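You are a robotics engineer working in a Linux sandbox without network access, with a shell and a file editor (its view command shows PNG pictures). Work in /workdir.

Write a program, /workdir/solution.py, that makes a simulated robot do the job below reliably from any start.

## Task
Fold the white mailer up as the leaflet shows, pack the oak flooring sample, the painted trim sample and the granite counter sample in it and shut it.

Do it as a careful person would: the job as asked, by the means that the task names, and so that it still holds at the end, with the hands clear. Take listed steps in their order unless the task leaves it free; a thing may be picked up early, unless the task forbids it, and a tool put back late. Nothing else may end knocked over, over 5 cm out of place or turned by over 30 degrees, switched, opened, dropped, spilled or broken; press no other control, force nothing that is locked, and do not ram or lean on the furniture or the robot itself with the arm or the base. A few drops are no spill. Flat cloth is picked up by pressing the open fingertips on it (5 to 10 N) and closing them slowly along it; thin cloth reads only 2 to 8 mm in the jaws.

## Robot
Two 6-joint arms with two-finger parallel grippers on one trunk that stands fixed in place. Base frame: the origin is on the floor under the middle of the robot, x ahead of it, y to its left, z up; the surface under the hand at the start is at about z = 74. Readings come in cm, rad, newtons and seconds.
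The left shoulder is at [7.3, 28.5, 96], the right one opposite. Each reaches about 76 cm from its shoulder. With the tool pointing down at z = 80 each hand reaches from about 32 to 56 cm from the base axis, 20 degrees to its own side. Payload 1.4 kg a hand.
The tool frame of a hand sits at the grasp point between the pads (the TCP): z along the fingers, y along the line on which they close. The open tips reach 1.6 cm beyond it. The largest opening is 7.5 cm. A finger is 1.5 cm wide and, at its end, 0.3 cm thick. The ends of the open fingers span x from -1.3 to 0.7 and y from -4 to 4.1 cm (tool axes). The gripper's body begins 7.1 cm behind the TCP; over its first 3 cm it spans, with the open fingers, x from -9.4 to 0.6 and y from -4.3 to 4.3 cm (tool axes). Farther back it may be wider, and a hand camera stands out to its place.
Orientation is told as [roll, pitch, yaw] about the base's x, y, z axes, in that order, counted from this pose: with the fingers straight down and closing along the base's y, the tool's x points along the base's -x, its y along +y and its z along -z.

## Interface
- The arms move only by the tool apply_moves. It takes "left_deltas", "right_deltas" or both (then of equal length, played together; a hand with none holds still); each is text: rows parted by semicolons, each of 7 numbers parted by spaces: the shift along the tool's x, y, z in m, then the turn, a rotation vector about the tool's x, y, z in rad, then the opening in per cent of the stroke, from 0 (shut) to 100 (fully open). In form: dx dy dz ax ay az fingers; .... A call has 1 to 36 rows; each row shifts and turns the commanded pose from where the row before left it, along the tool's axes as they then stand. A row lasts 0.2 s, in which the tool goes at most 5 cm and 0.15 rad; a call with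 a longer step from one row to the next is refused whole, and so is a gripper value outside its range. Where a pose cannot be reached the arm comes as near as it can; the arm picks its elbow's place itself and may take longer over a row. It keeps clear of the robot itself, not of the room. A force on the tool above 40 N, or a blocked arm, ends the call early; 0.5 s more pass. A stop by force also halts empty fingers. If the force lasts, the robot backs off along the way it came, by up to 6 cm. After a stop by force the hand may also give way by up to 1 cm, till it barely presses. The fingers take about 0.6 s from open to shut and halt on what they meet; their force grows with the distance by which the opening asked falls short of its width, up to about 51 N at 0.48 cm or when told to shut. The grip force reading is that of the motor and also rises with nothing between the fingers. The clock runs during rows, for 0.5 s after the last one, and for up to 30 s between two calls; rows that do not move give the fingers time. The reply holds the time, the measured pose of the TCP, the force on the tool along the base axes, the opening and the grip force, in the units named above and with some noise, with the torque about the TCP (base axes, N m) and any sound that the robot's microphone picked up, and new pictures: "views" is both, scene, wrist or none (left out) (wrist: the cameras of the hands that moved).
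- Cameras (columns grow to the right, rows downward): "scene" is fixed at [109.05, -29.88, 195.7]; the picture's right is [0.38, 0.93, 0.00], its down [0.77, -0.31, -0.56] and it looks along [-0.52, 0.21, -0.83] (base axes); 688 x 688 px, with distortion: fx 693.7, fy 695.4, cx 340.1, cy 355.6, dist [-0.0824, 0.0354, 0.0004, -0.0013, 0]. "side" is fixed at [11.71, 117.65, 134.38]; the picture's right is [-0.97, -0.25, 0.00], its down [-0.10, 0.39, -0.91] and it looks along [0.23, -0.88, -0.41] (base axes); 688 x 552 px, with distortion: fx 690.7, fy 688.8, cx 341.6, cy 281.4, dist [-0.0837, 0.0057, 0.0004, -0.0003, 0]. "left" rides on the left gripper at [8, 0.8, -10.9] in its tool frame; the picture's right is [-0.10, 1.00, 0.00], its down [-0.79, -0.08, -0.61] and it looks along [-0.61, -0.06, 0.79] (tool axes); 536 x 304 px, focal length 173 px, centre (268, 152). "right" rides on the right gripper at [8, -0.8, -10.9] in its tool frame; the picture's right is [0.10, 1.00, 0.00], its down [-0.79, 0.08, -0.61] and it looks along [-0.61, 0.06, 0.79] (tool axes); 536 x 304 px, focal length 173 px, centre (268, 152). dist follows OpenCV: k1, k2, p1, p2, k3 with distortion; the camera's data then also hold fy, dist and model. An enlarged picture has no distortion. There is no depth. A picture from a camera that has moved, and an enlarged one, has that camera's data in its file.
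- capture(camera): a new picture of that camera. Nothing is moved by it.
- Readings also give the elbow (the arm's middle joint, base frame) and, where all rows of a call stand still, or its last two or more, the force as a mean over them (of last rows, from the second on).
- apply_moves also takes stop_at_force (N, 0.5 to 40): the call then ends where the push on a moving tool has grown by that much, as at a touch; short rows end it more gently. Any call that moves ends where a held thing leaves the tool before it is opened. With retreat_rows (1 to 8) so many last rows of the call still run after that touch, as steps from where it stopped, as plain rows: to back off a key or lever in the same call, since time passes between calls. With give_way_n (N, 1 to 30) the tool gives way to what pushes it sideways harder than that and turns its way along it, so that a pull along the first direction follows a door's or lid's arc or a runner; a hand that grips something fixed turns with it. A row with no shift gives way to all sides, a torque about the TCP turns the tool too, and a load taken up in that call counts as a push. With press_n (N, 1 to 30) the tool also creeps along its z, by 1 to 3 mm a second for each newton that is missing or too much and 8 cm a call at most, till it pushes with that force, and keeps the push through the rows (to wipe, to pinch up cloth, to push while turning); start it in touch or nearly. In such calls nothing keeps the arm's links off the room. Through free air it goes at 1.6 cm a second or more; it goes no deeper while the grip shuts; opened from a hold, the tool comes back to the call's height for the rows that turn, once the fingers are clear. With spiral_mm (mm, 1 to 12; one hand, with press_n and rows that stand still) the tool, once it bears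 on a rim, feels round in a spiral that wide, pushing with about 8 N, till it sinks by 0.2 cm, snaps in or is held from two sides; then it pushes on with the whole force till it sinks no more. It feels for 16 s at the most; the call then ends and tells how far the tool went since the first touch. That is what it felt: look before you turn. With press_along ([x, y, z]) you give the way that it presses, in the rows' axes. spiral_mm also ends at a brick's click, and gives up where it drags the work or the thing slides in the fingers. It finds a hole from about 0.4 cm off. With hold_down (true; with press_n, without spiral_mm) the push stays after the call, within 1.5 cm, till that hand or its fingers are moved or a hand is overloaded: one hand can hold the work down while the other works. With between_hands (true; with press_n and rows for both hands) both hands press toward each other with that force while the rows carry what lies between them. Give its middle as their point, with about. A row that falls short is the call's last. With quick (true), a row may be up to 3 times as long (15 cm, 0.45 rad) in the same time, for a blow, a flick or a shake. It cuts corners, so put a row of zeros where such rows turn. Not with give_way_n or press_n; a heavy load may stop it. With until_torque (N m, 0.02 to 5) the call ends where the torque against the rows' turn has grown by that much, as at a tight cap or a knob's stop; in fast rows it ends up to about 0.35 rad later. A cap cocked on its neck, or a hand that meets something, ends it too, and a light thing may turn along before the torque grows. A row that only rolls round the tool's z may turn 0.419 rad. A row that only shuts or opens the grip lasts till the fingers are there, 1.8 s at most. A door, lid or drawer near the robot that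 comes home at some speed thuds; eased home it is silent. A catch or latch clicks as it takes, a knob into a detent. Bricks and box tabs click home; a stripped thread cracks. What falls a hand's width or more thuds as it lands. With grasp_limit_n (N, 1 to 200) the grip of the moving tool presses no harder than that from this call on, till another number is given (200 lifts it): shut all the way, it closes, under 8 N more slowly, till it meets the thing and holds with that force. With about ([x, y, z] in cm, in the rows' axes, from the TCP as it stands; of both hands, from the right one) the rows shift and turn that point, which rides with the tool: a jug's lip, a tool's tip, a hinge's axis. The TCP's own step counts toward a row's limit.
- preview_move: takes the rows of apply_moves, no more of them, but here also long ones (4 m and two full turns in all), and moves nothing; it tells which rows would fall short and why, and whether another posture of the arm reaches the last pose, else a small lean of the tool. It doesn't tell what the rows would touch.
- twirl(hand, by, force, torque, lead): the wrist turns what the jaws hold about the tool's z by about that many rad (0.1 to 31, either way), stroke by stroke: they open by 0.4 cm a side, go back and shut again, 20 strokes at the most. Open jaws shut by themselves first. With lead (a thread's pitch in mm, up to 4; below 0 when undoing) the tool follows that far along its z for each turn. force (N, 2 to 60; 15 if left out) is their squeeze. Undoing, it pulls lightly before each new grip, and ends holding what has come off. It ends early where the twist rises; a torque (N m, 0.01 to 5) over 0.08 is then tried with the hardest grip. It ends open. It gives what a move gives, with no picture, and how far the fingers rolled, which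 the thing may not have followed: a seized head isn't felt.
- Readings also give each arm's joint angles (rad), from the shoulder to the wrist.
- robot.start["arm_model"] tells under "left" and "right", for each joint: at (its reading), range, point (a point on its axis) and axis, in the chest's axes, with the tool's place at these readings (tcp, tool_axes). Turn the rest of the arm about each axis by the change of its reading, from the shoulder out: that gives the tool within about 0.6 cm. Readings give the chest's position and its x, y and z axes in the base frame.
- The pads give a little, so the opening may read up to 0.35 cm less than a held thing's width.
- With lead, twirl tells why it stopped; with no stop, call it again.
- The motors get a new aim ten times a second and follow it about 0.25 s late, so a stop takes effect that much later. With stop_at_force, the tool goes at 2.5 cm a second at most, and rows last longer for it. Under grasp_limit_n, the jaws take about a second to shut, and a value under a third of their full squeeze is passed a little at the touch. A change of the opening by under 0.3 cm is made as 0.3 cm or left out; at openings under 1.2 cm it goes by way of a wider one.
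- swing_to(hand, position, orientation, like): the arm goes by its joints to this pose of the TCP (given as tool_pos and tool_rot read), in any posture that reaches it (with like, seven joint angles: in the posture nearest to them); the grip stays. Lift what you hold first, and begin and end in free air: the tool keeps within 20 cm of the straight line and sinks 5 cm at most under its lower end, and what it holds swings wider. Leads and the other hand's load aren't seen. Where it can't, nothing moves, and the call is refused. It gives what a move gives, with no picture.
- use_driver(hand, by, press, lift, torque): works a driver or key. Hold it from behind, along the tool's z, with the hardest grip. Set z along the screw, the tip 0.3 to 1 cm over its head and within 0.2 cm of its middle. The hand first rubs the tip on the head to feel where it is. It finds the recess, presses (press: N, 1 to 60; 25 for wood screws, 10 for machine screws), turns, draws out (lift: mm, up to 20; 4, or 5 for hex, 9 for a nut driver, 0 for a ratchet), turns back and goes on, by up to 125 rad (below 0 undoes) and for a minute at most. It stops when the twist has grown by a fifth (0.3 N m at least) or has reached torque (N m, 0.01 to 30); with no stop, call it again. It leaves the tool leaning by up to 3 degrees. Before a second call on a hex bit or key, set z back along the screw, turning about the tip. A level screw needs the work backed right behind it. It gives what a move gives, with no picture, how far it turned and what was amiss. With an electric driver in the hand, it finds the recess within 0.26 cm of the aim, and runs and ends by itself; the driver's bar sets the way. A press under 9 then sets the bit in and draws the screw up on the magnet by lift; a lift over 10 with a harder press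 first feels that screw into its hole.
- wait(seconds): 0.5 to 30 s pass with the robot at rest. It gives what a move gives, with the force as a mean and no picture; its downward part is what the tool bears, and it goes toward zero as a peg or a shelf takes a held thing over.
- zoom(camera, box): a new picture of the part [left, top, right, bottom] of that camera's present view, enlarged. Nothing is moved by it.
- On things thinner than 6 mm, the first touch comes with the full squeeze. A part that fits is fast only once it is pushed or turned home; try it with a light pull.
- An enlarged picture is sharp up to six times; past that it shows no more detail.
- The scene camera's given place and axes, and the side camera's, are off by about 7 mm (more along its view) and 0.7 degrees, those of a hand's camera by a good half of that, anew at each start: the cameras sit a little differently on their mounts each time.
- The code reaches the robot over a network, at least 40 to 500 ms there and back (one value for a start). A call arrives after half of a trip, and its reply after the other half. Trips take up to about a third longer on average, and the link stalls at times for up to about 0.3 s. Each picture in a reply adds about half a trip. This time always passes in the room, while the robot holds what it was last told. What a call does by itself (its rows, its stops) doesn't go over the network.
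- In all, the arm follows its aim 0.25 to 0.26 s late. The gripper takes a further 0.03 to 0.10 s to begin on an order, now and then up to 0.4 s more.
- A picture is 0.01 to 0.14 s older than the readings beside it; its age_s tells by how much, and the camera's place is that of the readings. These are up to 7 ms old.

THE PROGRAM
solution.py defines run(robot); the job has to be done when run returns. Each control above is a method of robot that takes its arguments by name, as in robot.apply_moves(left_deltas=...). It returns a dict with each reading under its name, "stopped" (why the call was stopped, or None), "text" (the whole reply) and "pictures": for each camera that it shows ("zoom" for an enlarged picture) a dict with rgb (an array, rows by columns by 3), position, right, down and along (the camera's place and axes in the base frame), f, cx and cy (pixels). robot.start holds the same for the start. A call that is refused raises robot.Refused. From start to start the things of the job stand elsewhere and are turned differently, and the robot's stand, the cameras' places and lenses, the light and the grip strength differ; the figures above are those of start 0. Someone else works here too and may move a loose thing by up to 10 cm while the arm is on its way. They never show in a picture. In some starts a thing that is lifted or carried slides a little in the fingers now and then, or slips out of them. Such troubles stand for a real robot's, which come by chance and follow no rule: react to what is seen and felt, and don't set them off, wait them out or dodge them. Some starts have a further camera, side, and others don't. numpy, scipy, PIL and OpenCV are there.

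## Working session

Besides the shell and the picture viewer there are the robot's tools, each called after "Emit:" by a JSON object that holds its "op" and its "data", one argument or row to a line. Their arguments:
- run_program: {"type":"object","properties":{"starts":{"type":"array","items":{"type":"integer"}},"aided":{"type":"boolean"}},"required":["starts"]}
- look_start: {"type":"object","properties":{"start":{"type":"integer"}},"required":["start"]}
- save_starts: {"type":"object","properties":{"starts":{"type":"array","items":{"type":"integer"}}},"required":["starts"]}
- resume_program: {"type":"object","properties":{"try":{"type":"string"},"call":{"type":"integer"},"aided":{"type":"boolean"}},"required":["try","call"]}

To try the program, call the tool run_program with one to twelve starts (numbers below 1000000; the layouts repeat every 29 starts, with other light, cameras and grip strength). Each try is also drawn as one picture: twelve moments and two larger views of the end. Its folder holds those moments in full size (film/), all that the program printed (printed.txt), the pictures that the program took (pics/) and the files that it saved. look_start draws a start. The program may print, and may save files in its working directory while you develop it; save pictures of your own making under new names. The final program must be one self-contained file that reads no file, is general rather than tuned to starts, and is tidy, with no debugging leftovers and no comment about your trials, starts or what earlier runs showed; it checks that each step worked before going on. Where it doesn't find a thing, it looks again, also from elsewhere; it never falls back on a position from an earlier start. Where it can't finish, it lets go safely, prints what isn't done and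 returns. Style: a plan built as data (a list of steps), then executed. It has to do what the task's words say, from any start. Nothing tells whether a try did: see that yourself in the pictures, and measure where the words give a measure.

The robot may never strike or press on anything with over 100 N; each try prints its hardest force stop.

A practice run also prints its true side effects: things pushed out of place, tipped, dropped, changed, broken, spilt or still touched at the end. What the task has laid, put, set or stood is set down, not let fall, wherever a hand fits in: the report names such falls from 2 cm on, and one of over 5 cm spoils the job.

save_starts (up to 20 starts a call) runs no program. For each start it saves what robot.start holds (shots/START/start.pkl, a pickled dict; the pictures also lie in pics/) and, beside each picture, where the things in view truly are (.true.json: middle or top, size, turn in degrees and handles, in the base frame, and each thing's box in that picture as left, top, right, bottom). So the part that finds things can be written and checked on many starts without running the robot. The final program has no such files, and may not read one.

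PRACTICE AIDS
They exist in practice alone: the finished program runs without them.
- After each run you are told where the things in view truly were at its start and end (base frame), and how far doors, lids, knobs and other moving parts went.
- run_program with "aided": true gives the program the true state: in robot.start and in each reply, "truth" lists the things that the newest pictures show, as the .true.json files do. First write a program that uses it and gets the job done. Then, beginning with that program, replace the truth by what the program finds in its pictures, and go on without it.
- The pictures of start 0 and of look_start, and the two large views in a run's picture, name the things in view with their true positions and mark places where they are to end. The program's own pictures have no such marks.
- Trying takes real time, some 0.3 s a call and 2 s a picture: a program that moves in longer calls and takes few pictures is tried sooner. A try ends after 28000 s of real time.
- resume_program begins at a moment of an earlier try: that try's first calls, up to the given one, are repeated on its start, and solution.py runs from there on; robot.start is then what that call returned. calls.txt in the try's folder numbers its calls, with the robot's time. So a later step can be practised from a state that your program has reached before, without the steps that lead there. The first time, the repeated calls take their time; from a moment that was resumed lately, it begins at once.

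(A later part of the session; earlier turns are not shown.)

Emit:
{"op": "run_program", "data": {
  "starts": [12,22,20,19,24,27,57,29,30,32,34,39],
  "aided": true
}}

```text
start 12: the program ran to its end; ended at 517 s after 367 calls; force stops 0; side effects: none; picture: runs/043_start12/film.png
truly, at the start (base frame, cm): white mailer middle [43.0, -4.9, 74.1], turned -72.0 degrees; oak flooring sample middle [50.7, 34.4, 74.8], turned -176.0 degrees; white mailer inside top [43.4, -4.8, 74.3], turned -72.0 degrees; painted trim sample middle [67.7, -20.8, 74.8], turned 141.0 degrees; granite counter sample middle [55.3, -44.1, 74.8], turned -49.0 degrees; white mailer right front ear middle [38.1, -18.4, 74.1], turned to -0.0 degrees (shut 90.0, open 0.0); white mailer left front ear middle [31.2, 3.3, 74.1], turned to -0.0 degrees (shut 90.0, open 0.0); white mailer left wall top middle [37.9, 11.1, 74.1], turned to 0.0 degrees (shut 90.0, open 0.0); white mailer left outer wall middle [39.1, 7.4, 74.1], turned to -0.0 degrees (shut 90.0, open 0.0); white mailer left inner wall middle [36.8, 14.7, 74.1], turned to 0.0 degrees (shut 90.0, open 0.0); white mailer front wall middle [34.5, -7.6, 74.1], turned to 0.0 degrees (shut 90.0, open 0.0); white mailer right outer wall middle [47.0, -17.2, 74.1], turned to -0.0 degrees (shut 90.0, open 0.0); white mailer right wall top middle [48.1, -20.9, 74.1], turned to 0.0 degrees (shut 90.0, open 0.0); white mailer right inner wall middle [49.3, -24.5, 74.1], turned to 0.0 degrees (shut 90.0, open 0.0); white mailer left back ear middle [48.0, 8.6, 74.1], turned to 0.0 degrees (shut 90.0, open 0.0); white mailer right back ear middle [54.9, -13.1, 74.1], turned to 0.0 degrees (shut 90.0, open 0.0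)
truly, at the end (base frame, cm): white mailer middle [38.8, 0.5, 74.1], turned -93.0 degrees; oak flooring sample middle [39.5, 0.6, 75.1], turned 88.0 degrees; white mailer inside top [39.2, 0.5, 74.3], turned -93.0 degrees; painted trim sample middle [39.1, 0.3, 76.7], turned -94.0 degrees; granite counter sample middle [39.2, 0.6, 78.3], turned 88.0 degrees; white mailer right wall top middle [38.4, -8.5, 81.3], turned to 89.2 degrees (shut 90.0, open 0.0); white mailer left wall top middle [39.3, 9.5, 81.3], turned to 89.2 degrees (shut 90.0, open 0.0); white mailer left front ear middle [36.3, 9.7, 77.6], turned to 89.5 degrees (shut 90.0, open 0.0); white mailer right front ear middle [35.3, -8.3, 77.6], turned to 89.5 degrees (shut 90.0, open 0.0); white mailer right outer wall middle [38.3, -8.8, 77.7], turned to 89.6 degrees (shut 90.0, open 0.0); white mailer left outer wall middle [39.3, 9.9, 77.7], turned to 89.6 degrees (shut 90.0, open 0.0); white mailer right inner wall middle [38.4, -8.1, 77.8], turned to 90.2 degrees (shut 90.0, open 0.0); white mailer left inner wall middle [39.3, 9.2, 77.8], turned to 90.3 degrees (shut 90.0, open 0.0); white mailer right lid wing middle [38.6, -7.5, 78.4], turned to 92.9 degrees (shut 90.0, open 0.0); white mailer left lid wing middle [39.5, 8.4, 78.4], turned to 95.9 degrees (shut 90.0, open 0.0); white mailer right back ear middle [41.3, -8.6, 77.5], turned to 89.5 degrees (shut 90.0, open 0.0)
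truly, parts that move: white mailer right front ear turns from 90 (shut) to 0 (open) degrees: -0 at the start, -72.8 to 90.4 on the way, 89.5 at the end; white mailer left front ear turns from 90 (shut) to 0 (open) degrees: -0 at the start, -72.8 to 90.2 on the way, 89.5 at the end; white mailer left wall top turns from 90 (shut) to 0 (open) degrees: 0 at the start, 0 to 90.4 on the way, 89.2 at the end; white mailer left outer wall turns from 90 (shut) to 0 (open) degrees: -0 at the start, -0 to 90.4 on the way, 89.6 at the end; white mailer left inner wall turns from 90 (shut) to 0 (open) degrees: 0 at the start, 0 to 123 on the way, 90.3 at the end; white mailer front wall turns from 90 (shut) to 0 (open) degrees: 0 at the start, 0 to 159.6 on the way, 89.3 at the end; white mailer right outer wall turns from 90 (shut) to 0 (open) degrees: -0 at the start, -2.6 to 90.3 on the way, 89.6 at the end; white mailer right wall top turns from 90 (shut) to 0 (open) degrees: 0 at the start, 0 to 98 on the way, 89.2 at the end
The mailer is folded, packed and shut.

start 22: the program ran to its end; ended at 521 s after 369 calls; force stops 0; side effects: none; picture: runs/043_start22/film.png
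truly, at the start (base frame, cm): white mailer middle [42.2, 9.3, 74.1], turned -109.0 degrees; oak flooring sample middle [45.5, 39.2, 74.8], turned -1.0 degrees; white mailer inside top [42.6, 9.2, 74.3], turned -109.0 degrees; painted trim sample middle [53.0, -21.1, 74.8], turned -130.0 degrees; granite counter sample middle [40.0, -25.9, 74.8], turned -8.0 degrees; white mailer right inner wall middle [35.4, -10.1, 74.1], turned to 0.0 degrees (shut 90.0, open 0.0); white mailer right wall top middle [36.6, -6.5, 74.1], turned to 0.0 degrees (shut 90.0, open 0.0); white mailer right outer wall middle [37.9, -2.9, 74.1], turned to -0.0 degrees (shut 90.0, open 0.0); white mailer right front ear middle [30.1, 1.5, 74.1], turned to -0.0 degrees (shut 90.0, open 0.0); white mailer front wall middle [33.8, 12.3, 74.1], turned to 0.0 degrees (shut 90.0, open 0.0); white mailer right back ear middle [46.7, -4.4, 74.1], turned to 0.0 degrees (shut 90.0, open 0.0); white mailer left front ear middle [37.7, 23.0, 74.1], turned to -0.0 degrees (shut 90.0, open 0.0); white mailer left outer wall middle [46.5, 21.5, 74.1], turned to -0.0 degrees (shut 90.0, open 0.0); white mailer left wall top middle [47.8, 25.1, 74.1], turned to 0.0 degrees (shut 90.0, open 0.0); white mailer right lid wing middle [55.3, -6.8, 74.1], turned to 0.0 degrees (shut 90.0, open 0.0); white mailer back wall middle [50.7, 6.3, 74.1], turned to -0.0 degrees (shut 90.0, open 0.0)
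truly, at the end (base frame, cm): white mailer middle [38.1, 0.1, 74.1], turned -96.0 degrees; oak flooring sample middle [39.0, 0.0, 75.1], turned -97.0 degrees; white mailer inside top [38.5, 0.0, 74.3], turned -96.0 degrees; painted trim sample middle [38.1, -0.7, 76.7], turned -98.0 degrees; granite counter sample middle [38.4, -0.3, 78.3], turned 86.0 degrees; white mailer right wall top middle [37.1, -8.9, 81.3], turned to 89.6 degrees (shut 90.0, open 0.0); white mailer right front ear middle [34.1, -8.6, 77.6], turned to 89.5 degrees (shut 90.0, open 0.0); white mailer left wall top middle [39.0, 9.0, 81.3], turned to 87.2 degrees (shut 90.0, open 0.0); white mailer left front ear middle [36.0, 9.3, 77.6], turned to 89.5 degrees (shut 90.0, open 0.0); white mailer right outer wall middle [37.1, -9.3, 77.7], turned to 89.6 degrees (shut 90.0, open 0.0); white mailer right inner wall middle [37.2, -8.5, 77.8], turned to 89.9 degrees (shut 90.0, open 0.0); white mailer left outer wall middle [39.0, 9.4, 77.7], turned to 89.6 degrees (shut 90.0, open 0.0); white mailer right lid wing middle [37.4, -7.9, 78.4], turned to 94.7 degrees (shut 90.0, open 0.0); white mailer right back ear middle [40.1, -9.2, 77.5], turned to 89.5 degrees (shut 90.0, open 0.0); white mailer left inner wall middle [38.9, 8.6, 77.8], turned to 92.2 degrees (shut 90.0, open 0.0); white mailer left lid wing middle [39.1, 8.0, 78.4], turned to 94.7 degrees (shut 90.0, open 0.0)
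truly, parts that move: white mailer right inner wall turns from 90 (shut) to 0 (open) degrees: 0 at the start, 0 to 106.1 on the way, 89.9 at the end; white mailer right wall top turns from 90 (shut) to 0 (open) degrees: 0 at the start, 0 to 98.6 on the way, 89.6 at the end; white mailer right outer wall turns from 90 (shut) to 0 (open) degrees: -0 at the start, -2.3 to 90.3 on the way, 89.6 at the end; white mailer right front ear turns from 90 (shut) to 0 (open) degrees: -0 at the start, -72.7 to 90.3 on the way, 89.5 at the end; white mailer front wall turns from 90 (shut) to 0 (open) degrees: 0 at the start, 0 to 159.6 on the way, 89.3 at the end; white mailer right back ear turns from 90 (shut) to 0 (open) degrees: 0 at the start, 0 to 91.6 on the way, 89.5 at the end; white mailer left front ear turns from 90 (shut) to 0 (open) degrees: -0 at the start, -72.7 to 90 on the way, 89.5 at the end; white mailer left outer wall turns from 90 (shut) to 0 (open) degrees: -0 at the start, -0 to 90.4 on the way, 89.6 at the end
The mailer is folded, packed and shut.

start 20: the program ran to its end; ended at 605 s after 382 calls; force stops 0; side effects: none; picture: runs/043_start20/film.png
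truly, at the start (base frame, cm): white mailer middle [46.0, 8.7, 74.1], turned -79.0 degrees; oak flooring sample middle [53.7, 46.9, 74.8], turned -120.0 degrees; white mailer inside top [46.4, 8.7, 74.3], turned -79.0 degrees; painted trim sample middle [68.8, -13.9, 74.8], turned -134.0 degrees; granite counter sample middle [50.2, -25.3, 74.8], turned 18.0 degrees; white mailer left front ear middle [35.3, 18.2, 74.1], turned to -0.0 degrees (shut 90.0, open 0.0); white mailer front wall middle [37.3, 7.0, 74.1], turned to 0.0 degrees (shut 90.0, open 0.0); white mailer left outer wall middle [43.7, 21.3, 74.1], turned to -0.0 degrees (shut 90.0, open 0.0); white mailer left wall top middle [43.0, 25.2, 74.1], turned to 0.0 degrees (shut 90.0, open 0.0); white mailer left inner wall middle [42.3, 28.9, 74.1], turned to 0.0 degrees (shut 90.0, open 0.0); white mailer right front ear middle [39.5, -4.2, 74.1], turned to -0.0 degrees (shut 90.0, open 0.0); white mailer left back ear middle [52.6, 21.5, 74.1], turned to 0.0 degrees (shut 90.0, open 0.0); white mailer back wall middle [54.8, 10.3, 74.1], turned to -0.0 degrees (shut 90.0, open 0.0); white mailer right outer wall middle [48.4, -4.0, 74.1], turned to -0.0 degrees (shut 90.0, open 0.0); white mailer right wall top middle [49.1, -7.8, 74.1], turned to 0.0 degrees (shut 90.0, open 0.0); white mailer right back ear middle [56.8, -0.9, 74.1], turned to 0.0 degrees (shut 90.0, open 0.0)
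truly, at the end (base frame, cm): white mailer middle [37.6, 0.0, 74.1], turned -96.0 degrees; oak flooring sample middle [38.8, -0.4, 75.1], turned 87.0 degrees; white mailer inside top [38.0, 0.0, 74.3], turned -96.0 degrees; painted trim sample middle [38.3, 0.0, 76.7], turned -94.0 degrees; granite counter sample middle [38.6, -0.2, 78.3], turned 88.0 degrees; white mailer right wall top middle [36.7, -9.0, 81.3], turned to 88.8 degrees (shut 90.0, open 0.0); white mailer left wall top middle [38.4, 9.0, 81.3], turned to 85.3 degrees (shut 90.0, open 0.0); white mailer left front ear middle [35.4, 9.3, 77.6], turned to 89.5 degrees (shut 90.0, open 0.0); white mailer right front ear middle [33.7, -8.7, 77.6], turned to 89.5 degrees (shut 90.0, open 0.0); white mailer right outer wall middle [36.7, -9.3, 77.7], turned to 89.6 degrees (shut 90.0, open 0.0); white mailer right inner wall middle [36.7, -8.6, 77.8], turned to 90.7 degrees (shut 90.0, open 0.0); white mailer left outer wall middle [38.5, 9.3, 77.7], turned to 89.6 degrees (shut 90.0, open 0.0); white mailer right lid wing middle [37.0, -8.0, 78.4], turned to 93.4 degrees (shut 90.0, open 0.0); white mailer right back ear middle [39.6, -9.3, 77.5], turned to 89.5 degrees (shut 90.0, open 0.0); white mailer left inner wall middle [38.4, 8.6, 77.8], turned to 94.1 degrees (shut 90.0, open 0.0); white mailer left lid wing middle [38.5, 7.9, 78.4], turned to 94.6 degrees (shut 90.0, open 0.0)
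truly, parts that move: white mailer left front ear turns from 90 (shut) to 0 (open) degrees: -0 at the start, -72.5 to 90 on the way, 89.5 at the end; white mailer front wall turns from 90 (shut) to 0 (open) degrees: 0 at the start, 0 to 159.5 on the way, 89.3 at the end; white mailer left outer wall turns from 90 (shut) to 0 (open) degrees: -0 at the start, -0 to 90.4 on the way, 89.6 at the end; white mailer left wall top turns from 90 (shut) to 0 (open) degrees: 0 at the start, 0 to 86.4 on the way, 85.3 at the end; white mailer left inner wall turns from 90 (shut) to 0 (open) degrees: 0 at the start, 0 to 131.8 on the way, 94.1 at the end; white mailer right front ear turns from 90 (shut) to 0 (open) degrees: -0 at the start, -72.5 to 90 on the way, 89.5 at the end; white mailer left back ear turns from 90 (shut) to 0 (open) degrees: 0 at the start, 0 to 90.3 on the way, 89.5 at the end; white mailer back wall turns from 90 (shut) to 0 (open) degrees: -0 at the start, -0.1 to 91.1 on the way, 91 at the end
The mailer is folded, packed and shut.

start 19: the program ran to its end; ended at 90 s after 60 calls; force stops 0; side effects: foosrod leaflet was pushed out of place; picture: runs/043_start19/film.png
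truly, at the start (base frame, cm): white mailer middle [36.2, -24.5, 74.1], turned -137.0 degrees; oak flooring sample middle [70.8, -20.5, 74.8], turned -148.0 degrees; white mailer inside top [36.5, -24.8, 74.3], turned -137.0 degrees; painted trim sample middle [38.5, -55.9, 74.8], turned -26.0 degrees; granite counter sample middle [8.7, -46.8, 74.8], turned -77.0 degrees; white mailer left front ear middle [38.5, -10.3, 74.1], turned to -0.0 degrees (shut 90.0, open 0.0); white mailer front wall middle [30.1, -18.0, 74.1], turned to 0.0 degrees (shut 90.0, open 0.0); white mailer right inner wall middle [21.1, -38.6, 74.1], turned to 0.0 degrees (shut 90.0, open 0.0); white mailer left outer wall middle [45.7, -15.7, 74.1], turned to -0.0 degrees (shut 90.0, open 0.0); white mailer left wall top middle [48.5, -13.1, 74.1], turned to 0.0 degrees (shut 90.0, open 0.0); white mailer left inner wall middle [51.3, -10.5, 74.1], turned to 0.0 degrees (shut 90.0, open 0.0); white mailer right wall top middle [23.9, -36.0, 74.1], turned to 0.0 degrees (shut 90.0, open 0.0); white mailer right front ear middle [21.9, -25.9, 74.1], turned to -0.0 degrees (shut 90.0, open 0.0); white mailer right outer wall middle [26.8, -33.3, 74.1], turned to -0.0 degrees (shut 90.0, open 0.0); white mailer right back ear middle [33.9, -38.7, 74.1], turned to 0.0 degrees (shut 90.0, open 0.0); white mailer right lid wing middle [40.3, -44.9, 74.1], turned to 0.0 degrees (shut 90.0, open 0.0)
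truly, at the end (base frame, cm): white mailer middle [36.2, -24.5, 74.1], turned -137.0 degrees; oak flooring sample middle [28.1, -50.4, 74.8], turned -151.0 degrees; white mailer inside top [36.5, -24.8, 74.3], turned -137.0 degrees; painted trim sample middle [38.5, -55.9, 74.8], turned -26.0 degrees; granite counter sample middle [8.7, -46.8, 74.8], turned -77.0 degrees; white mailer right inner wall middle [21.1, -38.6, 74.1], turned to 0.0 degrees (shut 90.0, open 0.0); white mailer right wall top middle [23.9, -36.0, 74.1], turned to 0.0 degrees (shut 90.0, open 0.0); white mailer right back ear middle [33.9, -38.7, 74.1], turned to 0.0 degrees (shut 90.0, open 0.0); white mailer right lid wing middle [40.3, -44.9, 74.1], turned to 0.0 degrees (shut 90.0, open 0.0); white mailer right outer wall middle [26.8, -33.3, 74.1], turned to -0.0 degrees (shut 90.0, open 0.0); white mailer left front ear middle [38.5, -10.3, 74.1], turned to -0.0 degrees (shut 90.0, open 0.0); white mailer right front ear middle [21.9, -25.9, 74.1], turned to -0.0 degrees (shut 90.0, open 0.0); white mailer back wall middle [42.3, -31.1, 74.1], turned to -0.0 degrees (shut 90.0, open 0.0); white mailer lid middle [48.3, -37.5, 74.1], turned to -0.0 degrees (shut 90.0, open 0.0); white mailer left inner wall middle [51.3, -10.5, 74.1], turned to 0.0 degrees (shut 90.0, open 0.0); white mailer left wall top middle [48.5, -13.1, 74.1], turned to 0.0 degrees (shut 90.0, open 0.0)
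truly, parts that move: white mailer left front ear turns from 90 (shut) to 0 (open) degrees: -0 at the start, -0 to -0 on the way, -0 at the end; white mailer front wall turns from 90 (shut) to 0 (open) degrees: 0 at the start, 0 to 0 on the way, 0 at the end; white mailer right inner wall turns from 90 (shut) to 0 (open) degrees: 0 at the start, 0 to 0 on the way, 0 at the end; white mailer left outer wall turns from 90 (shut) to 0 (open) degrees: -0 at the start, -0 to -0 on the way, -0 at the end; white mailer left wall top turns from 90 (shut) to 0 (open) degrees: 0 at the start, 0 to 0 on the way, 0 at the end; white mailer left inner wall turns from 90 (shut) to 0 (open) degrees: 0 at the start, 0 to 0 on the way, 0 at the end; white mailer right wall top turns from 90 (shut) to 0 (open) degrees: 0 at the start, 0 to 0 on the way, 0 at the end; white mailer right front ear turns from 90 (shut) to 0 (open) degrees: -0 at the start, -0 to -0 on the way, -0 at the end
Could not make room for the folding: the granite counter sample is out of reach. Not done: make room for the folding; lay out the blank; crease the left back ear; crease the left inner wall; crease the right back ear; crease the right inner wall; stand the front wall up; fold the right front ear in; fold the left front ear in; raise the back wall; roll the left side over and lock it; roll the right side over and lock it; stand the box free; pack the oak flooring sample; pack the painted trim sample; pack the granite counter sample; fold the tuck; fold the wings; shut the lid.

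start 24: the program ran to its end; ended at 608 s after 361 calls; force stops 0; side effects: none; picture: runs/043_start24/film.png
truly, at the start (base frame, cm): white mailer middle [41.0, 3.7, 74.1], turned -91.0 degrees; oak flooring sample middle [59.3, 35.6, 74.8], turned -178.0 degrees; white mailer inside top [41.4, 3.7, 74.3], turned -91.0 degrees; painted trim sample middle [62.5, -27.6, 74.8], turned 48.0 degrees; granite counter sample middle [37.4, -31.6, 74.8], turned -91.0 degrees; white mailer right front ear middle [32.0, -7.5, 74.1], turned to -0.0 degrees (shut 90.0, open 0.0); white mailer right wall top middle [40.7, -13.0, 74.1], turned to 0.0 degrees (shut 90.0, open 0.0); white mailer right inner wall middle [40.7, -16.9, 74.1], turned to 0.0 degrees (shut 90.0, open 0.0); white mailer right outer wall middle [40.8, -9.2, 74.1], turned to -0.0 degrees (shut 90.0, open 0.0); white mailer front wall middle [32.0, 3.9, 74.1], turned to 0.0 degrees (shut 90.0, open 0.0); white mailer left front ear middle [32.3, 15.3, 74.1], turned to -0.0 degrees (shut 90.0, open 0.0); white mailer right back ear middle [49.6, -7.8, 74.1], turned to 0.0 degrees (shut 90.0, open 0.0); white mailer left outer wall middle [41.1, 16.6, 74.1], turned to -0.0 degrees (shut 90.0, open 0.0); white mailer left wall top middle [41.2, 20.5, 74.1], turned to 0.0 degrees (shut 90.0, open 0.0); white mailer left inner wall middle [41.2, 24.3, 74.1], turned to 0.0 degrees (shut 90.0, open 0.0); white mailer back wall middle [49.9, 3.6, 74.1], turned to -0.0 degrees (shut 90.0, open 0.0)
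truly, at the end (base frame, cm): white mailer middle [36.8, 0.0, 74.1], turned -90.0 degrees; oak flooring sample middle [37.6, 0.2, 75.1], turned 88.0 degrees; white mailer inside top [37.2, 0.0, 74.3], turned -90.0 degrees; painted trim sample middle [37.7, 0.2, 76.7], turned 89.0 degrees; granite counter sample middle [37.8, -0.4, 78.3], turned 90.0 degrees; white mailer left wall top middle [36.7, 9.1, 81.2], turned to 90.6 degrees (shut 90.0, open 0.0); white mailer right wall top middle [36.8, -9.0, 81.3], turned to 89.6 degrees (shut 90.0, open 0.0); white mailer left front ear middle [33.7, 9.0, 77.6], turned to 89.5 degrees (shut 90.0, open 0.0); white mailer right front ear middle [33.8, -9.0, 77.6], turned to 89.5 degrees (shut 90.0, open 0.0); white mailer left outer wall middle [36.7, 9.4, 77.7], turned to 89.6 degrees (shut 90.0, open 0.0); white mailer right outer wall middle [36.8, -9.3, 77.7], turned to 89.6 degrees (shut 90.0, open 0.0); white mailer left inner wall middle [36.7, 8.7, 77.8], turned to 88.8 degrees (shut 90.0, open 0.0); white mailer right inner wall middle [36.8, -8.6, 77.8], turned to 89.9 degrees (shut 90.0, open 0.0); white mailer left lid wing middle [36.9, 8.1, 78.4], turned to 92.6 degrees (shut 90.0, open 0.0); white mailer right lid wing middle [37.0, -8.0, 78.4], turned to 94.0 degrees (shut 90.0, open 0.0); white mailer left back ear middle [39.7, 9.1, 77.5], turned to 89.5 degrees (shut 90.0, open 0.0)
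truly, parts that move: white mailer right front ear turns from 90 (shut) to 0 (open) degrees: -0 at the start, -73.3 to 90.1 on the way, 89.5 at the end; white mailer right wall top turns from 90 (shut) to 0 (open) degrees: 0 at the start, 0 to 90.9 on the way, 89.6 at the end; white mailer right inner wall turns from 90 (shut) to 0 (open) degrees: 0 at the start, 0 to 133.4 on the way, 89.9 at the end; white mailer right outer wall turns from 90 (shut) to 0 (open) degrees: -0 at the start, -1.1 to 90.4 on the way, 89.6 at the end; white mailer front wall turns from 90 (shut) to 0 (open) degrees: 0 at the start, 0 to 159.8 on the way, 89.3 at the end; white mailer left front ear turns from 90 (shut) to 0 (open) degrees: -0 at the start, -73.3 to 90 on the way, 89.5 at the end; white mailer right back ear turns from 90 (shut) to 0 (open) degrees: 0 at the start, 0 to 91.7 on the way, 89.5 at the end; white mailer left outer wall turns from 90 (shut) to 0 (open) degrees: -0 at the start, -0 to 90.3 on the way, 89.6 at the end
The mailer is folded, packed and shut.

start 27: the program ran to its end; ended at 533 s after 372 calls; force stops 0; side effects: none; picture: runs/043_start27/film.png
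truly, at the start (base frame, cm): white mailer middle [33.1, 4.4, 74.1], turned -80.0 degrees; oak flooring sample middle [48.4, 39.4, 74.8], turned -161.0 degrees; white mailer inside top [33.5, 4.5, 74.3], turned -80.0 degrees; painted trim sample middle [50.5, -36.0, 74.8], turned 41.0 degrees; granite counter sample middle [52.5, -16.5, 74.8], turned -8.0 degrees; white mailer right inner wall middle [36.6, -15.9, 74.1], turned to 0.0 degrees (shut 90.0, open 0.0); white mailer left outer wall middle [30.9, 17.1, 74.1], turned to -0.0 degrees (shut 90.0, open 0.0); white mailer right wall top middle [36.0, -12.1, 74.1], turned to 0.0 degrees (shut 90.0, open 0.0); white mailer left front ear middle [22.5, 14.1, 74.1], turned to -0.0 degrees (shut 90.0, open 0.0); white mailer left wall top middle [30.3, 21.0, 74.1], turned to 0.0 degrees (shut 90.0, open 0.0); white mailer right outer wall middle [35.3, -8.3, 74.1], turned to -0.0 degrees (shut 90.0, open 0.0); white mailer left back ear middle [39.8, 17.2, 74.1], turned to 0.0 degrees (shut 90.0, open 0.0); white mailer front wall middle [24.3, 2.9, 74.1], turned to 0.0 degrees (shut 90.0, open 0.0); white mailer left inner wall middle [29.6, 24.7, 74.1], turned to 0.0 degrees (shut 90.0, open 0.0); white mailer back wall middle [42.0, 6.0, 74.1], turned to -0.0 degrees (shut 90.0, open 0.0); white mailer right front ear middle [26.4, -8.3, 74.1], turned to -0.0 degrees (shut 90.0, open 0.0)
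truly, at the end (base frame, cm): white mailer middle [36.8, 1.6, 74.1], turned -87.0 degrees; oak flooring sample middle [37.6, 1.7, 75.1], turned 89.0 degrees; white mailer inside top [37.2, 1.7, 74.3], turned -87.0 degrees; painted trim sample middle [38.1, 1.3, 76.7], turned 91.0 degrees; granite counter sample middle [38.1, 1.2, 78.3], turned 91.0 degrees; white mailer left wall top middle [36.4, 10.7, 81.3], turned to 89.5 degrees (shut 90.0, open 0.0); white mailer right wall top middle [37.2, -7.4, 81.2], turned to 91.6 degrees (shut 90.0, open 0.0); white mailer left outer wall middle [36.4, 11.0, 77.7], turned to 89.6 degrees (shut 90.0, open 0.0); white mailer right front ear middle [34.1, -7.5, 77.6], turned to 89.5 degrees (shut 90.0, open 0.0); white mailer left inner wall middle [36.4, 10.3, 77.8], turned to 89.9 degrees (shut 90.0, open 0.0); white mailer left lid wing middle [36.6, 9.9, 78.4], turned to 89.2 degrees (shut 90.0, open 0.0); white mailer right outer wall middle [37.2, -7.7, 77.7], turned to 89.6 degrees (shut 90.0, open 0.0); white mailer left back ear middle [39.3, 10.8, 77.5], turned to 89.5 degrees (shut 90.0, open 0.0); white mailer right inner wall middle [37.2, -7.0, 77.7], turned to 87.8 degrees (shut 90.0, open 0.0); white mailer right lid wing middle [37.3, -6.5, 78.4], turned to 91.0 degrees (shut 90.0, open 0.0); white mailer right back ear middle [40.1, -7.2, 77.5], turned to 89.5 degrees (shut 90.0, open 0.0)
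truly, parts that move: white mailer right inner wall turns from 90 (shut) to 0 (open) degrees: 0 at the start, 0 to 107 on the way, 87.8 at the end; white mailer left outer wall turns from 90 (shut) to 0 (open) degrees: -0 at the start, -0 to 90.4 on the way, 89.6 at the end; white mailer right wall top turns from 90 (shut) to 0 (open) degrees: 0 at the start, 0 to 98 on the way, 91.6 at the end; white mailer left front ear turns from 90 (shut) to 0 (open) degrees: -0 at the start, -68.3 to 90 on the way, 89.5 at the end; white mailer left wall top turns from 90 (shut) to 0 (open) degrees: 0 at the start, 0 to 90.6 on the way, 89.5 at the end; white mailer right outer wall turns from 90 (shut) to 0 (open) degrees: -0 at the start, -2.5 to 90.3 on the way, 89.6 at the end; white mailer left back ear turns from 90 (shut) to 0 (open) degrees: 0 at the start, 0 to 91.7 on the way, 89.5 at the end; white mailer front wall turns from 90 (shut) to 0 (open) degrees: 0 at the start, 0 to 158.3 on the way, 89.3 at the end
The mailer is folded, packed and shut.

start 57: the program ran to its end; ended at 542 s after 359 calls; force stops 0; side effects: none; picture: runs/043_start57/film.png
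truly, at the start (base frame, cm): white mailer middle [34.7, -6.1, 74.1], turned -115.0 degrees; oak flooring sample middle [43.5, 27.8, 74.8], turned -19.0 degrees; white mailer inside top [35.1, -6.2, 74.3], turned -115.0 degrees; painted trim sample middle [48.1, -52.7, 74.8], turned -165.0 degrees; granite counter sample middle [55.3, -31.8, 74.8], turned 76.0 degrees; white mailer right wall top middle [27.7, -21.3, 74.1], turned to 0.0 degrees (shut 90.0, open 0.0); white mailer right inner wall middle [26.1, -24.8, 74.1], turned to 0.0 degrees (shut 90.0, open 0.0); white mailer right outer wall middle [29.3, -17.8, 74.1], turned to -0.0 degrees (shut 90.0, open 0.0); white mailer right back ear middle [37.9, -20.1, 74.1], turned to 0.0 degrees (shut 90.0, open 0.0); white mailer front wall middle [26.6, -2.3, 74.1], turned to 0.0 degrees (shut 90.0, open 0.0); white mailer left front ear middle [31.4, 8.0, 74.1], turned to -0.0 degrees (shut 90.0, open 0.0); white mailer right front ear middle [21.9, -12.7, 74.1], turned to -0.0 degrees (shut 90.0, open 0.0); white mailer right lid wing middle [46.3, -23.3, 74.1], turned to 0.0 degrees (shut 90.0, open 0.0); white mailer left outer wall middle [40.1, 5.7, 74.1], turned to -0.0 degrees (shut 90.0, open 0.0); white mailer back wall middle [42.8, -9.8, 74.1], turned to -0.0 degrees (shut 90.0, open 0.0); white mailer left wall top middle [41.7, 9.2, 74.1], turned to 0.0 degrees (shut 90.0, open 0.0)
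truly, at the end (base frame, cm): white mailer middle [37.6, -0.6, 74.1], turned -95.0 degrees; oak flooring sample middle [38.3, 0.0, 75.1], turned -95.0 degrees; white mailer inside top [38.0, -0.6, 74.3], turned -95.0 degrees; painted trim sample middle [38.3, -1.5, 76.7], turned -95.0 degrees; granite counter sample middle [38.2, -2.0, 78.3], turned 84.0 degrees; white mailer left wall top middle [38.3, 8.4, 81.3], turned to 89.7 degrees (shut 90.0, open 0.0); white mailer right wall top middle [36.9, -9.6, 81.3], turned to 89.1 degrees (shut 90.0, open 0.0); white mailer left front ear middle [35.3, 8.7, 77.6], turned to 89.5 degrees (shut 90.0, open 0.0); white mailer right front ear middle [33.9, -9.3, 77.6], turned to 89.5 degrees (shut 90.0, open 0.0); white mailer left outer wall middle [38.3, 8.8, 77.7], turned to 89.6 degrees (shut 90.0, open 0.0); white mailer right outer wall middle [36.9, -9.9, 77.7], turned to 89.6 degrees (shut 90.0, open 0.0); white mailer left inner wall middle [38.3, 8.1, 77.8], turned to 89.7 degrees (shut 90.0, open 0.0); white mailer right inner wall middle [36.9, -9.2, 77.8], turned to 90.3 degrees (shut 90.0, open 0.0); white mailer left lid wing middle [38.4, 7.5, 78.4], turned to 92.2 degrees (shut 90.0, open 0.0); white mailer right lid wing middle [37.2, -8.6, 78.4], turned to 93.0 degrees (shut 90.0, open 0.0); white mailer right back ear middle [39.8, -9.8, 77.5], turned to 89.5 degrees (shut 90.0, open 0.0)
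truly, parts that move: white mailer right wall top turns from 90 (shut) to 0 (open) degrees: 0 at the start, 0 to 90.3 on the way, 89.1 at the end; white mailer right inner wall turns from 90 (shut) to 0 (open) degrees: 0 at the start, 0 to 130.1 on the way, 90.3 at the end; white mailer right outer wall turns from 90 (shut) to 0 (open) degrees: -0 at the start, -3 to 90.4 on the way, 89.6 at the end; white mailer right back ear turns from 90 (shut) to 0 (open) degrees: 0 at the start, 0 to 92.8 on the way, 89.5 at the end; white mailer front wall turns from 90 (shut) to 0 (open) degrees: 0 at the start, 0 to 159.8 on the way, 89.3 at the end; white mailer left front ear turns from 90 (shut) to 0 (open) degrees: -0 at the start, -73.2 to 90 on the way, 89.5 at the end; white mailer right front ear turns from 90 (shut) to 0 (open) degrees: -0 at the start, -73.2 to 90 on the way, 89.5 at the end; white mailer right lid wing turns from 90 (shut) to 0 (open) degrees: 0 at the start, -1.4 to 172 on the way, 93 at the end
The mailer is folded, packed and shut.

start 29: the program ran to its end; ended at 412 s after 245 calls; force stops 0; side effects: sample box right side is still touched; sample box right inner is still touched; sample box right roll is still touched; picture: runs/043_start29/film.png
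truly, at the start (base frame, cm): white mailer middle [31.9, -15.1, 74.1], turned -69.0 degrees; oak flooring sample middle [43.6, 31.4, 74.8], turned 80.0 degrees; white mailer inside top [32.3, -15.0, 74.3], turned -69.0 degrees; painted trim sample middle [50.5, -41.7, 74.8], turned 10.0 degrees; granite counter sample middle [28.6, -39.9, 74.8], turned 11.0 degrees; white mailer left wall top middle [25.8, 0.5, 74.1], turned to 0.0 degrees (shut 90.0, open 0.0); white mailer left inner wall middle [24.4, 4.1, 74.1], turned to 0.0 degrees (shut 90.0, open 0.0); white mailer left outer wall middle [27.2, -3.1, 74.1], turned to -0.0 degrees (shut 90.0, open 0.0); white mailer right wall top middle [38.0, -30.7, 74.1], turned to 0.0 degrees (shut 90.0, open 0.0); white mailer right inner wall middle [39.4, -34.3, 74.1], turned to 0.0 degrees (shut 90.0, open 0.0); white mailer right front ear middle [27.8, -28.9, 74.1], turned to -0.0 degrees (shut 90.0, open 0.0); white mailer right outer wall middle [36.6, -27.1, 74.1], turned to -0.0 degrees (shut 90.0, open 0.0); white mailer left back ear middle [36.0, -1.3, 74.1], turned to 0.0 degrees (shut 90.0, open 0.0); white mailer left front ear middle [19.6, -7.7, 74.1], turned to -0.0 degrees (shut 90.0, open 0.0); white mailer right back ear middle [44.2, -22.5, 74.1], turned to 0.0 degrees (shut 90.0, open 0.0); white mailer left lid wing middle [44.5, 1.4, 74.1], turned to 0.0 degrees (shut 90.0, open 0.0)
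truly, at the end (base frame, cm): white mailer middle [35.7, -5.0, 74.2], turned -86.0 degrees; oak flooring sample middle [43.6, 31.4, 74.8], turned 80.0 degrees; white mailer inside top [36.1, -5.0, 74.3], turned -86.0 degrees; painted trim sample middle [50.5, -41.7, 74.8], turned 10.0 degrees; granite counter sample middle [28.7, -44.7, 74.8], turned 0.0 degrees; white mailer right outer wall middle [36.3, -14.4, 77.7], turned to 89.7 degrees (shut 90.0, open 0.0); white mailer right inner wall middle [36.2, -13.7, 77.8], turned to 94.5 degrees (shut 90.0, open 0.0); white mailer right back ear middle [39.3, -13.8, 77.6], turned to 89.5 degrees (shut 90.0, open 0.0); white mailer right front ear middle [33.3, -14.2, 77.6], turned to 89.5 degrees (shut 90.0, open 0.0); white mailer right wall top middle [36.2, -14.0, 81.3], turned to 85.8 degrees (shut 90.0, open 0.0); white mailer back wall middle [41.1, -4.7, 77.7], turned to 89.4 degrees (shut 90.0, open 0.0); white mailer front wall middle [30.3, -5.4, 77.7], turned to 90.1 degrees (shut 90.0, open 0.0); white mailer right lid wing middle [42.0, -15.5, 86.4], turned to -1.1 degrees (shut 90.0, open 0.0); white mailer lid middle [41.3, -4.7, 86.5], turned to -0.4 degrees (shut 90.0, open 0.0); white mailer tuck flap middle [41.4, -4.7, 94.9], turned to -0.2 degrees (shut 90.0, open 0.0); white mailer left inner wall middle [35.2, 3.6, 77.8], turned to 89.8 degrees (shut 90.0, open 0.0)
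truly, parts that move: white mailer left wall top turns from 90 (shut) to 0 (open) degrees: 0 at the start, 0 to 90.5 on the way, 89.6 at the end; white mailer left inner wall turns from 90 (shut) to 0 (open) degrees: 0 at the start, 0 to 127.2 on the way, 89.8 at the end; white mailer left outer wall turns from 90 (shut) to 0 (open) degrees: -0 at the start, -0 to 90.4 on the way, 89.6 at the end; white mailer right wall top turns from 90 (shut) to 0 (open) degrees: 0 at the start, 0 to 85.8 on the way, 85.8 at the end; white mailer right inner wall turns from 90 (shut) to 0 (open) degrees: 0 at the start, 0 to 127.9 on the way, 94.5 at the end; white mailer right front ear turns from 90 (shut) to 0 (open) degrees: -0 at the start, -73.4 to 90.3 on the way, 89.5 at the end; white mailer right outer wall turns from 90 (shut) to 0 (open) degrees: -0 at the start, -1.8 to 90.4 on the way, 89.7 at the end; white mailer left back ear turns from 90 (shut) to 0 (open) degrees: 0 at the start, 0 to 93.4 on the way, 89.5 at the end
Could not roll the right side over and lock it: the right hand fell short. Not done: roll the right side over and lock it; stand the box free; pack the oak flooring sample; pack the painted trim sample; pack the granite counter sample; fold the tuck; fold the wings; shut the lid.

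start 30: the program ran to its end; ended at 643 s after 410 calls; force stops 0; side effects: none; picture: runs/043_start30/film.png
truly, at the start (base frame, cm): white mailer middle [27.4, -9.0, 74.1], turned -66.0 degrees; oak flooring sample middle [46.3, 24.0, 74.8], turned -123.0 degrees; white mailer inside top [27.7, -8.8, 74.3], turned -66.0 degrees; painted trim sample middle [50.2, -25.7, 74.8], turned -15.0 degrees; granite counter sample middle [32.2, -36.4, 74.8], turned 12.0 degrees; white mailer left back ear middle [30.9, 5.0, 74.1], turned to 0.0 degrees (shut 90.0, open 0.0); white mailer right wall top middle [34.1, -24.3, 74.1], turned to 0.0 degrees (shut 90.0, open 0.0); white mailer left outer wall middle [22.2, 2.9, 74.1], turned to -0.0 degrees (shut 90.0, open 0.0); white mailer right outer wall middle [32.5, -20.8, 74.1], turned to -0.0 degrees (shut 90.0, open 0.0); white mailer right inner wall middle [35.6, -27.8, 74.1], turned to 0.0 degrees (shut 90.0, open 0.0); white mailer right front ear middle [23.9, -22.9, 74.1], turned to -0.0 degrees (shut 90.0, open 0.0); white mailer left wall top middle [20.7, 6.4, 74.1], turned to 0.0 degrees (shut 90.0, open 0.0); white mailer back wall middle [35.6, -5.4, 74.1], turned to -0.0 degrees (shut 90.0, open 0.0); white mailer left inner wall middle [19.1, 9.9, 74.1], turned to 0.0 degrees (shut 90.0, open 0.0); white mailer left front ear middle [14.7, -2.0, 74.1], turned to -0.0 degrees (shut 90.0, open 0.0); white mailer left lid wing middle [39.3, 8.0, 74.1], turned to 0.0 degrees (shut 90.0, open 0.0)
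truly, at the end (base frame, cm): white mailer middle [38.9, 1.3, 74.1], turned -90.0 degrees; oak flooring sample middle [39.3, 1.5, 75.1], turned 89.0 degrees; white mailer inside top [39.3, 1.3, 74.3], turned -90.0 degrees; painted trim sample middle [39.6, 1.4, 76.7], turned 88.0 degrees; granite counter sample middle [40.0, 0.8, 78.3], turned 88.0 degrees; white mailer left wall top middle [38.9, 10.3, 81.3], turned to 89.2 degrees (shut 90.0, open 0.0); white mailer left front ear middle [35.9, 10.3, 77.6], turned to 89.5 degrees (shut 90.0, open 0.0); white mailer left outer wall middle [38.9, 10.6, 77.7], turned to 89.6 degrees (shut 90.0, open 0.0); white mailer right wall top middle [38.8, -7.8, 81.3], turned to 85.4 degrees (shut 90.0, open 0.0); white mailer right front ear middle [35.8, -7.7, 77.6], turned to 89.5 degrees (shut 90.0, open 0.0); white mailer left inner wall middle [38.9, 9.9, 77.8], turned to 90.2 degrees (shut 90.0, open 0.0); white mailer left lid wing middle [39.1, 9.3, 78.4], turned to 93.4 degrees (shut 90.0, open 0.0); white mailer right outer wall middle [38.8, -8.1, 77.7], turned to 89.6 degrees (shut 90.0, open 0.0); white mailer left back ear middle [41.8, 10.3, 77.5], turned to 89.5 degrees (shut 90.0, open 0.0); white mailer right inner wall middle [38.8, -7.4, 77.8], turned to 94.0 degrees (shut 90.0, open 0.0); white mailer right lid wing middle [39.0, -6.9, 78.4], turned to 91.7 degrees (shut 90.0, open 0.0)
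truly, parts that move: white mailer left back ear turns from 90 (shut) to 0 (open) degrees: 0 at the start, 0 to 90 on the way, 89.5 at the end; white mailer right wall top turns from 90 (shut) to 0 (open) degrees: 0 at the start, 0 to 86.8 on the way, 85.4 at the end; white mailer left outer wall turns from 90 (shut) to 0 (open) degrees: -0 at the start, -0 to 90.4 on the way, 89.6 at the end; white mailer right outer wall turns from 90 (shut) to 0 (open) degrees: -0 at the start, -3.6 to 90.4 on the way, 89.6 at the end; white mailer right inner wall turns from 90 (shut) to 0 (open) degrees: 0 at the start, 0 to 123.2 on the way, 94 at the end; white mailer right front ear turns from 90 (shut) to 0 (open) degrees: -0 at the start, -70 to 90 on the way, 89.5 at the end; white mailer left wall top turns from 90 (shut) to 0 (open) degrees: 0 at the start, 0 to 90.5 on the way, 89.2 at the end; white mailer back wall turns from 90 (shut) to 0 (open) degrees: -0 at the start, -0 to 91.1 on the way, 91.1 at the end
The mailer is folded, packed and shut.

start 32: the program ran to its end; ended at 544 s after 401 calls; force stops 0; side effects: none; picture: runs/043_start32/film.png
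truly, at the start (base frame, cm): white mailer middle [29.7, 3.5, 74.1], turned -92.0 degrees; oak flooring sample middle [41.1, 31.3, 74.8], turned -123.0 degrees; white mailer inside top [30.1, 3.4, 74.3], turned -92.0 degrees; painted trim sample middle [37.7, -40.0, 74.8], turned -87.0 degrees; granite counter sample middle [48.5, -20.7, 74.8], turned 174.0 degrees; white mailer right inner wall middle [28.8, -17.1, 74.1], turned to 0.0 degrees (shut 90.0, open 0.0); white mailer right wall top middle [29.0, -13.3, 74.1], turned to 0.0 degrees (shut 90.0, open 0.0); white mailer back wall middle [38.6, 3.1, 74.1], turned to -0.0 degrees (shut 90.0, open 0.0); white mailer left outer wall middle [30.2, 16.4, 74.1], turned to -0.0 degrees (shut 90.0, open 0.0); white mailer left back ear middle [39.0, 14.5, 74.1], turned to 0.0 degrees (shut 90.0, open 0.0); white mailer right back ear middle [38.0, -8.3, 74.1], turned to 0.0 degrees (shut 90.0, open 0.0); white mailer right outer wall middle [29.2, -9.4, 74.1], turned to -0.0 degrees (shut 90.0, open 0.0); white mailer left wall top middle [30.4, 20.2, 74.1], turned to 0.0 degrees (shut 90.0, open 0.0); white mailer front wall middle [20.8, 3.8, 74.1], turned to 0.0 degrees (shut 90.0, open 0.0); white mailer left front ear middle [21.4, 15.2, 74.1], turned to -0.0 degrees (shut 90.0, open 0.0); white mailer right lid wing middle [46.9, -8.1, 74.1], turned to 0.0 degrees (shut 90.0, open 0.0)
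truly, at the end (base frame, cm): white mailer middle [38.3, 1.1, 74.1], turned -92.0 degrees; oak flooring sample middle [39.0, 1.3, 75.1], turned 90.0 degrees; white mailer inside top [38.7, 1.1, 74.3], turned -92.0 degrees; painted trim sample middle [38.5, 0.9, 76.7], turned 88.0 degrees; granite counter sample middle [38.7, 1.5, 78.3], turned -92.0 degrees; white mailer left wall top middle [38.5, 10.1, 81.3], turned to 85.4 degrees (shut 90.0, open 0.0); white mailer left front ear middle [35.5, 10.2, 77.6], turned to 89.5 degrees (shut 90.0, open 0.0); white mailer right wall top middle [38.0, -7.9, 81.3], turned to 85.0 degrees (shut 90.0, open 0.0); white mailer left outer wall middle [38.5, 10.5, 77.7], turned to 89.6 degrees (shut 90.0, open 0.0); white mailer left inner wall middle [38.5, 9.7, 77.8], turned to 94.0 degrees (shut 90.0, open 0.0); white mailer left lid wing middle [38.7, 9.1, 78.4], turned to 93.9 degrees (shut 90.0, open 0.0); white mailer right outer wall middle [38.0, -8.2, 77.7], turned to 89.6 degrees (shut 90.0, open 0.0); white mailer right inner wall middle [38.0, -7.5, 77.8], turned to 94.4 degrees (shut 90.0, open 0.0); white mailer left back ear middle [41.4, 10.0, 77.5], turned to 89.5 degrees (shut 90.0, open 0.0); white mailer right lid wing middle [38.2, -7.0, 78.4], turned to 92.7 degrees (shut 90.0, open 0.0); white mailer right back ear middle [41.0, -8.0, 77.5], turned to 89.5 degrees (shut 90.0, open 0.0)
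truly, parts that move: white mailer right inner wall turns from 90 (shut) to 0 (open) degrees: 0 at the start, 0 to 132.8 on the way, 94.4 at the end; white mailer right wall top turns from 90 (shut) to 0 (open) degrees: 0 at the start, 0 to 85.7 on the way, 85 at the end; white mailer back wall turns from 90 (shut) to 0 (open) degrees: -0 at the start, -0.1 to 91.1 on the way, 91 at the end; white mailer left outer wall turns from 90 (shut) to 0 (open) degrees: -0 at the start, -0 to 90.4 on the way, 89.6 at the end; white mailer left back ear turns from 90 (shut) to 0 (open) degrees: 0 at the start, 0 to 92.1 on the way, 89.5 at the end; white mailer right back ear turns from 90 (shut) to 0 (open) degrees: 0 at the start, 0 to 91.3 on the way, 89.5 at the end; white mailer right outer wall turns from 90 (shut) to 0 (open) degrees: -0 at the start, -3.5 to 90.4 on the way, 89.6 at the end; white mailer left wall top turns from 90 (shut) to 0 (open) degrees: 0 at the start, 0 to 86.4 on the way, 85.4 at the end
The mailer is folded, packed and shut.

start 34: the program ran to its end; ended at 531 s after 359 calls; force stops 0; side effects: none; picture: runs/043_start34/film.png
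truly, at the start (base frame, cm): white mailer middle [41.1, -4.9, 74.1], turned -109.0 degrees; oak flooring sample middle [59.5, 29.6, 74.8], turned 101.0 degrees; white mailer inside top [41.5, -5.0, 74.3], turned -109.0 degrees; painted trim sample middle [56.8, -31.6, 74.8], turned 44.0 degrees; granite counter sample middle [40.5, -33.6, 74.8], turned 28.0 degrees; white mailer left front ear middle [36.5, 8.7, 74.1], turned to -0.0 degrees (shut 90.0, open 0.0); white mailer front wall middle [32.7, -2.0, 74.1], turned to -0.0 degrees (shut 90.0, open 0.0); white mailer left outer wall middle [45.4, 7.3, 74.1], turned to -0.0 degrees (shut 90.0, open 0.0); white mailer right front ear middle [29.1, -12.8, 74.1], turned to -0.0 degrees (shut 90.0, open 0.0); white mailer left wall top middle [46.6, 10.9, 74.1], turned to 0.0 degrees (shut 90.0, open 0.0); white mailer left inner wall middle [47.9, 14.6, 74.1], turned to 0.0 degrees (shut 90.0, open 0.0); white mailer right outer wall middle [36.9, -17.1, 74.1], turned to -0.0 degrees (shut 90.0, open 0.0); white mailer left back ear middle [53.2, 3.0, 74.1], turned to 0.0 degrees (shut 90.0, open 0.0); white mailer back wall middle [49.6, -7.9, 74.1], turned to -0.0 degrees (shut 90.0, open 0.0); white mailer right inner wall middle [34.4, -24.4, 74.1], turned to 0.0 degrees (shut 90.0, open 0.0); white mailer right wall top middle [35.6, -20.8, 74.1], turned to 0.0 degrees (shut 90.0, open 0.0)
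truly, at the end (base frame, cm): white mailer middle [38.8, -0.2, 74.1], turned -99.0 degrees; oak flooring sample middle [39.9, 0.1, 75.1], turned 80.0 degrees; white mailer inside top [39.2, -0.2, 74.3], turned -99.0 degrees; painted trim sample middle [39.6, -0.4, 76.7], turned 81.0 degrees; granite counter sample middle [39.7, -0.6, 78.3], turned 84.0 degrees; white mailer right wall top middle [37.4, -9.1, 81.3], turned to 88.8 degrees (shut 90.0, open 0.0); white mailer left front ear middle [37.3, 9.2, 77.6], turned to 89.5 degrees (shut 90.0, open 0.0); white mailer left wall top middle [40.3, 8.7, 81.3], turned to 89.5 degrees (shut 90.0, open 0.0); white mailer right outer wall middle [37.3, -9.4, 77.7], turned to 89.6 degrees (shut 90.0, open 0.0); white mailer right front ear middle [34.4, -8.6, 77.6], turned to 89.5 degrees (shut 90.0, open 0.0); white mailer left outer wall middle [40.3, 9.1, 77.7], turned to 89.6 degrees (shut 90.0, open 0.0); white mailer right inner wall middle [37.4, -8.7, 77.8], turned to 90.6 degrees (shut 90.0, open 0.0); white mailer left inner wall middle [40.2, 8.4, 77.8], turned to 89.9 degrees (shut 90.0, open 0.0); white mailer right lid wing middle [37.7, -8.1, 78.4], turned to 94.2 degrees (shut 90.0, open 0.0); white mailer right back ear middle [40.3, -9.5, 77.5], turned to 89.5 degrees (shut 90.0, open 0.0); white mailer left lid wing middle [40.3, 7.9, 78.4], turned to 89.2 degrees (shut 90.0, open 0.0)
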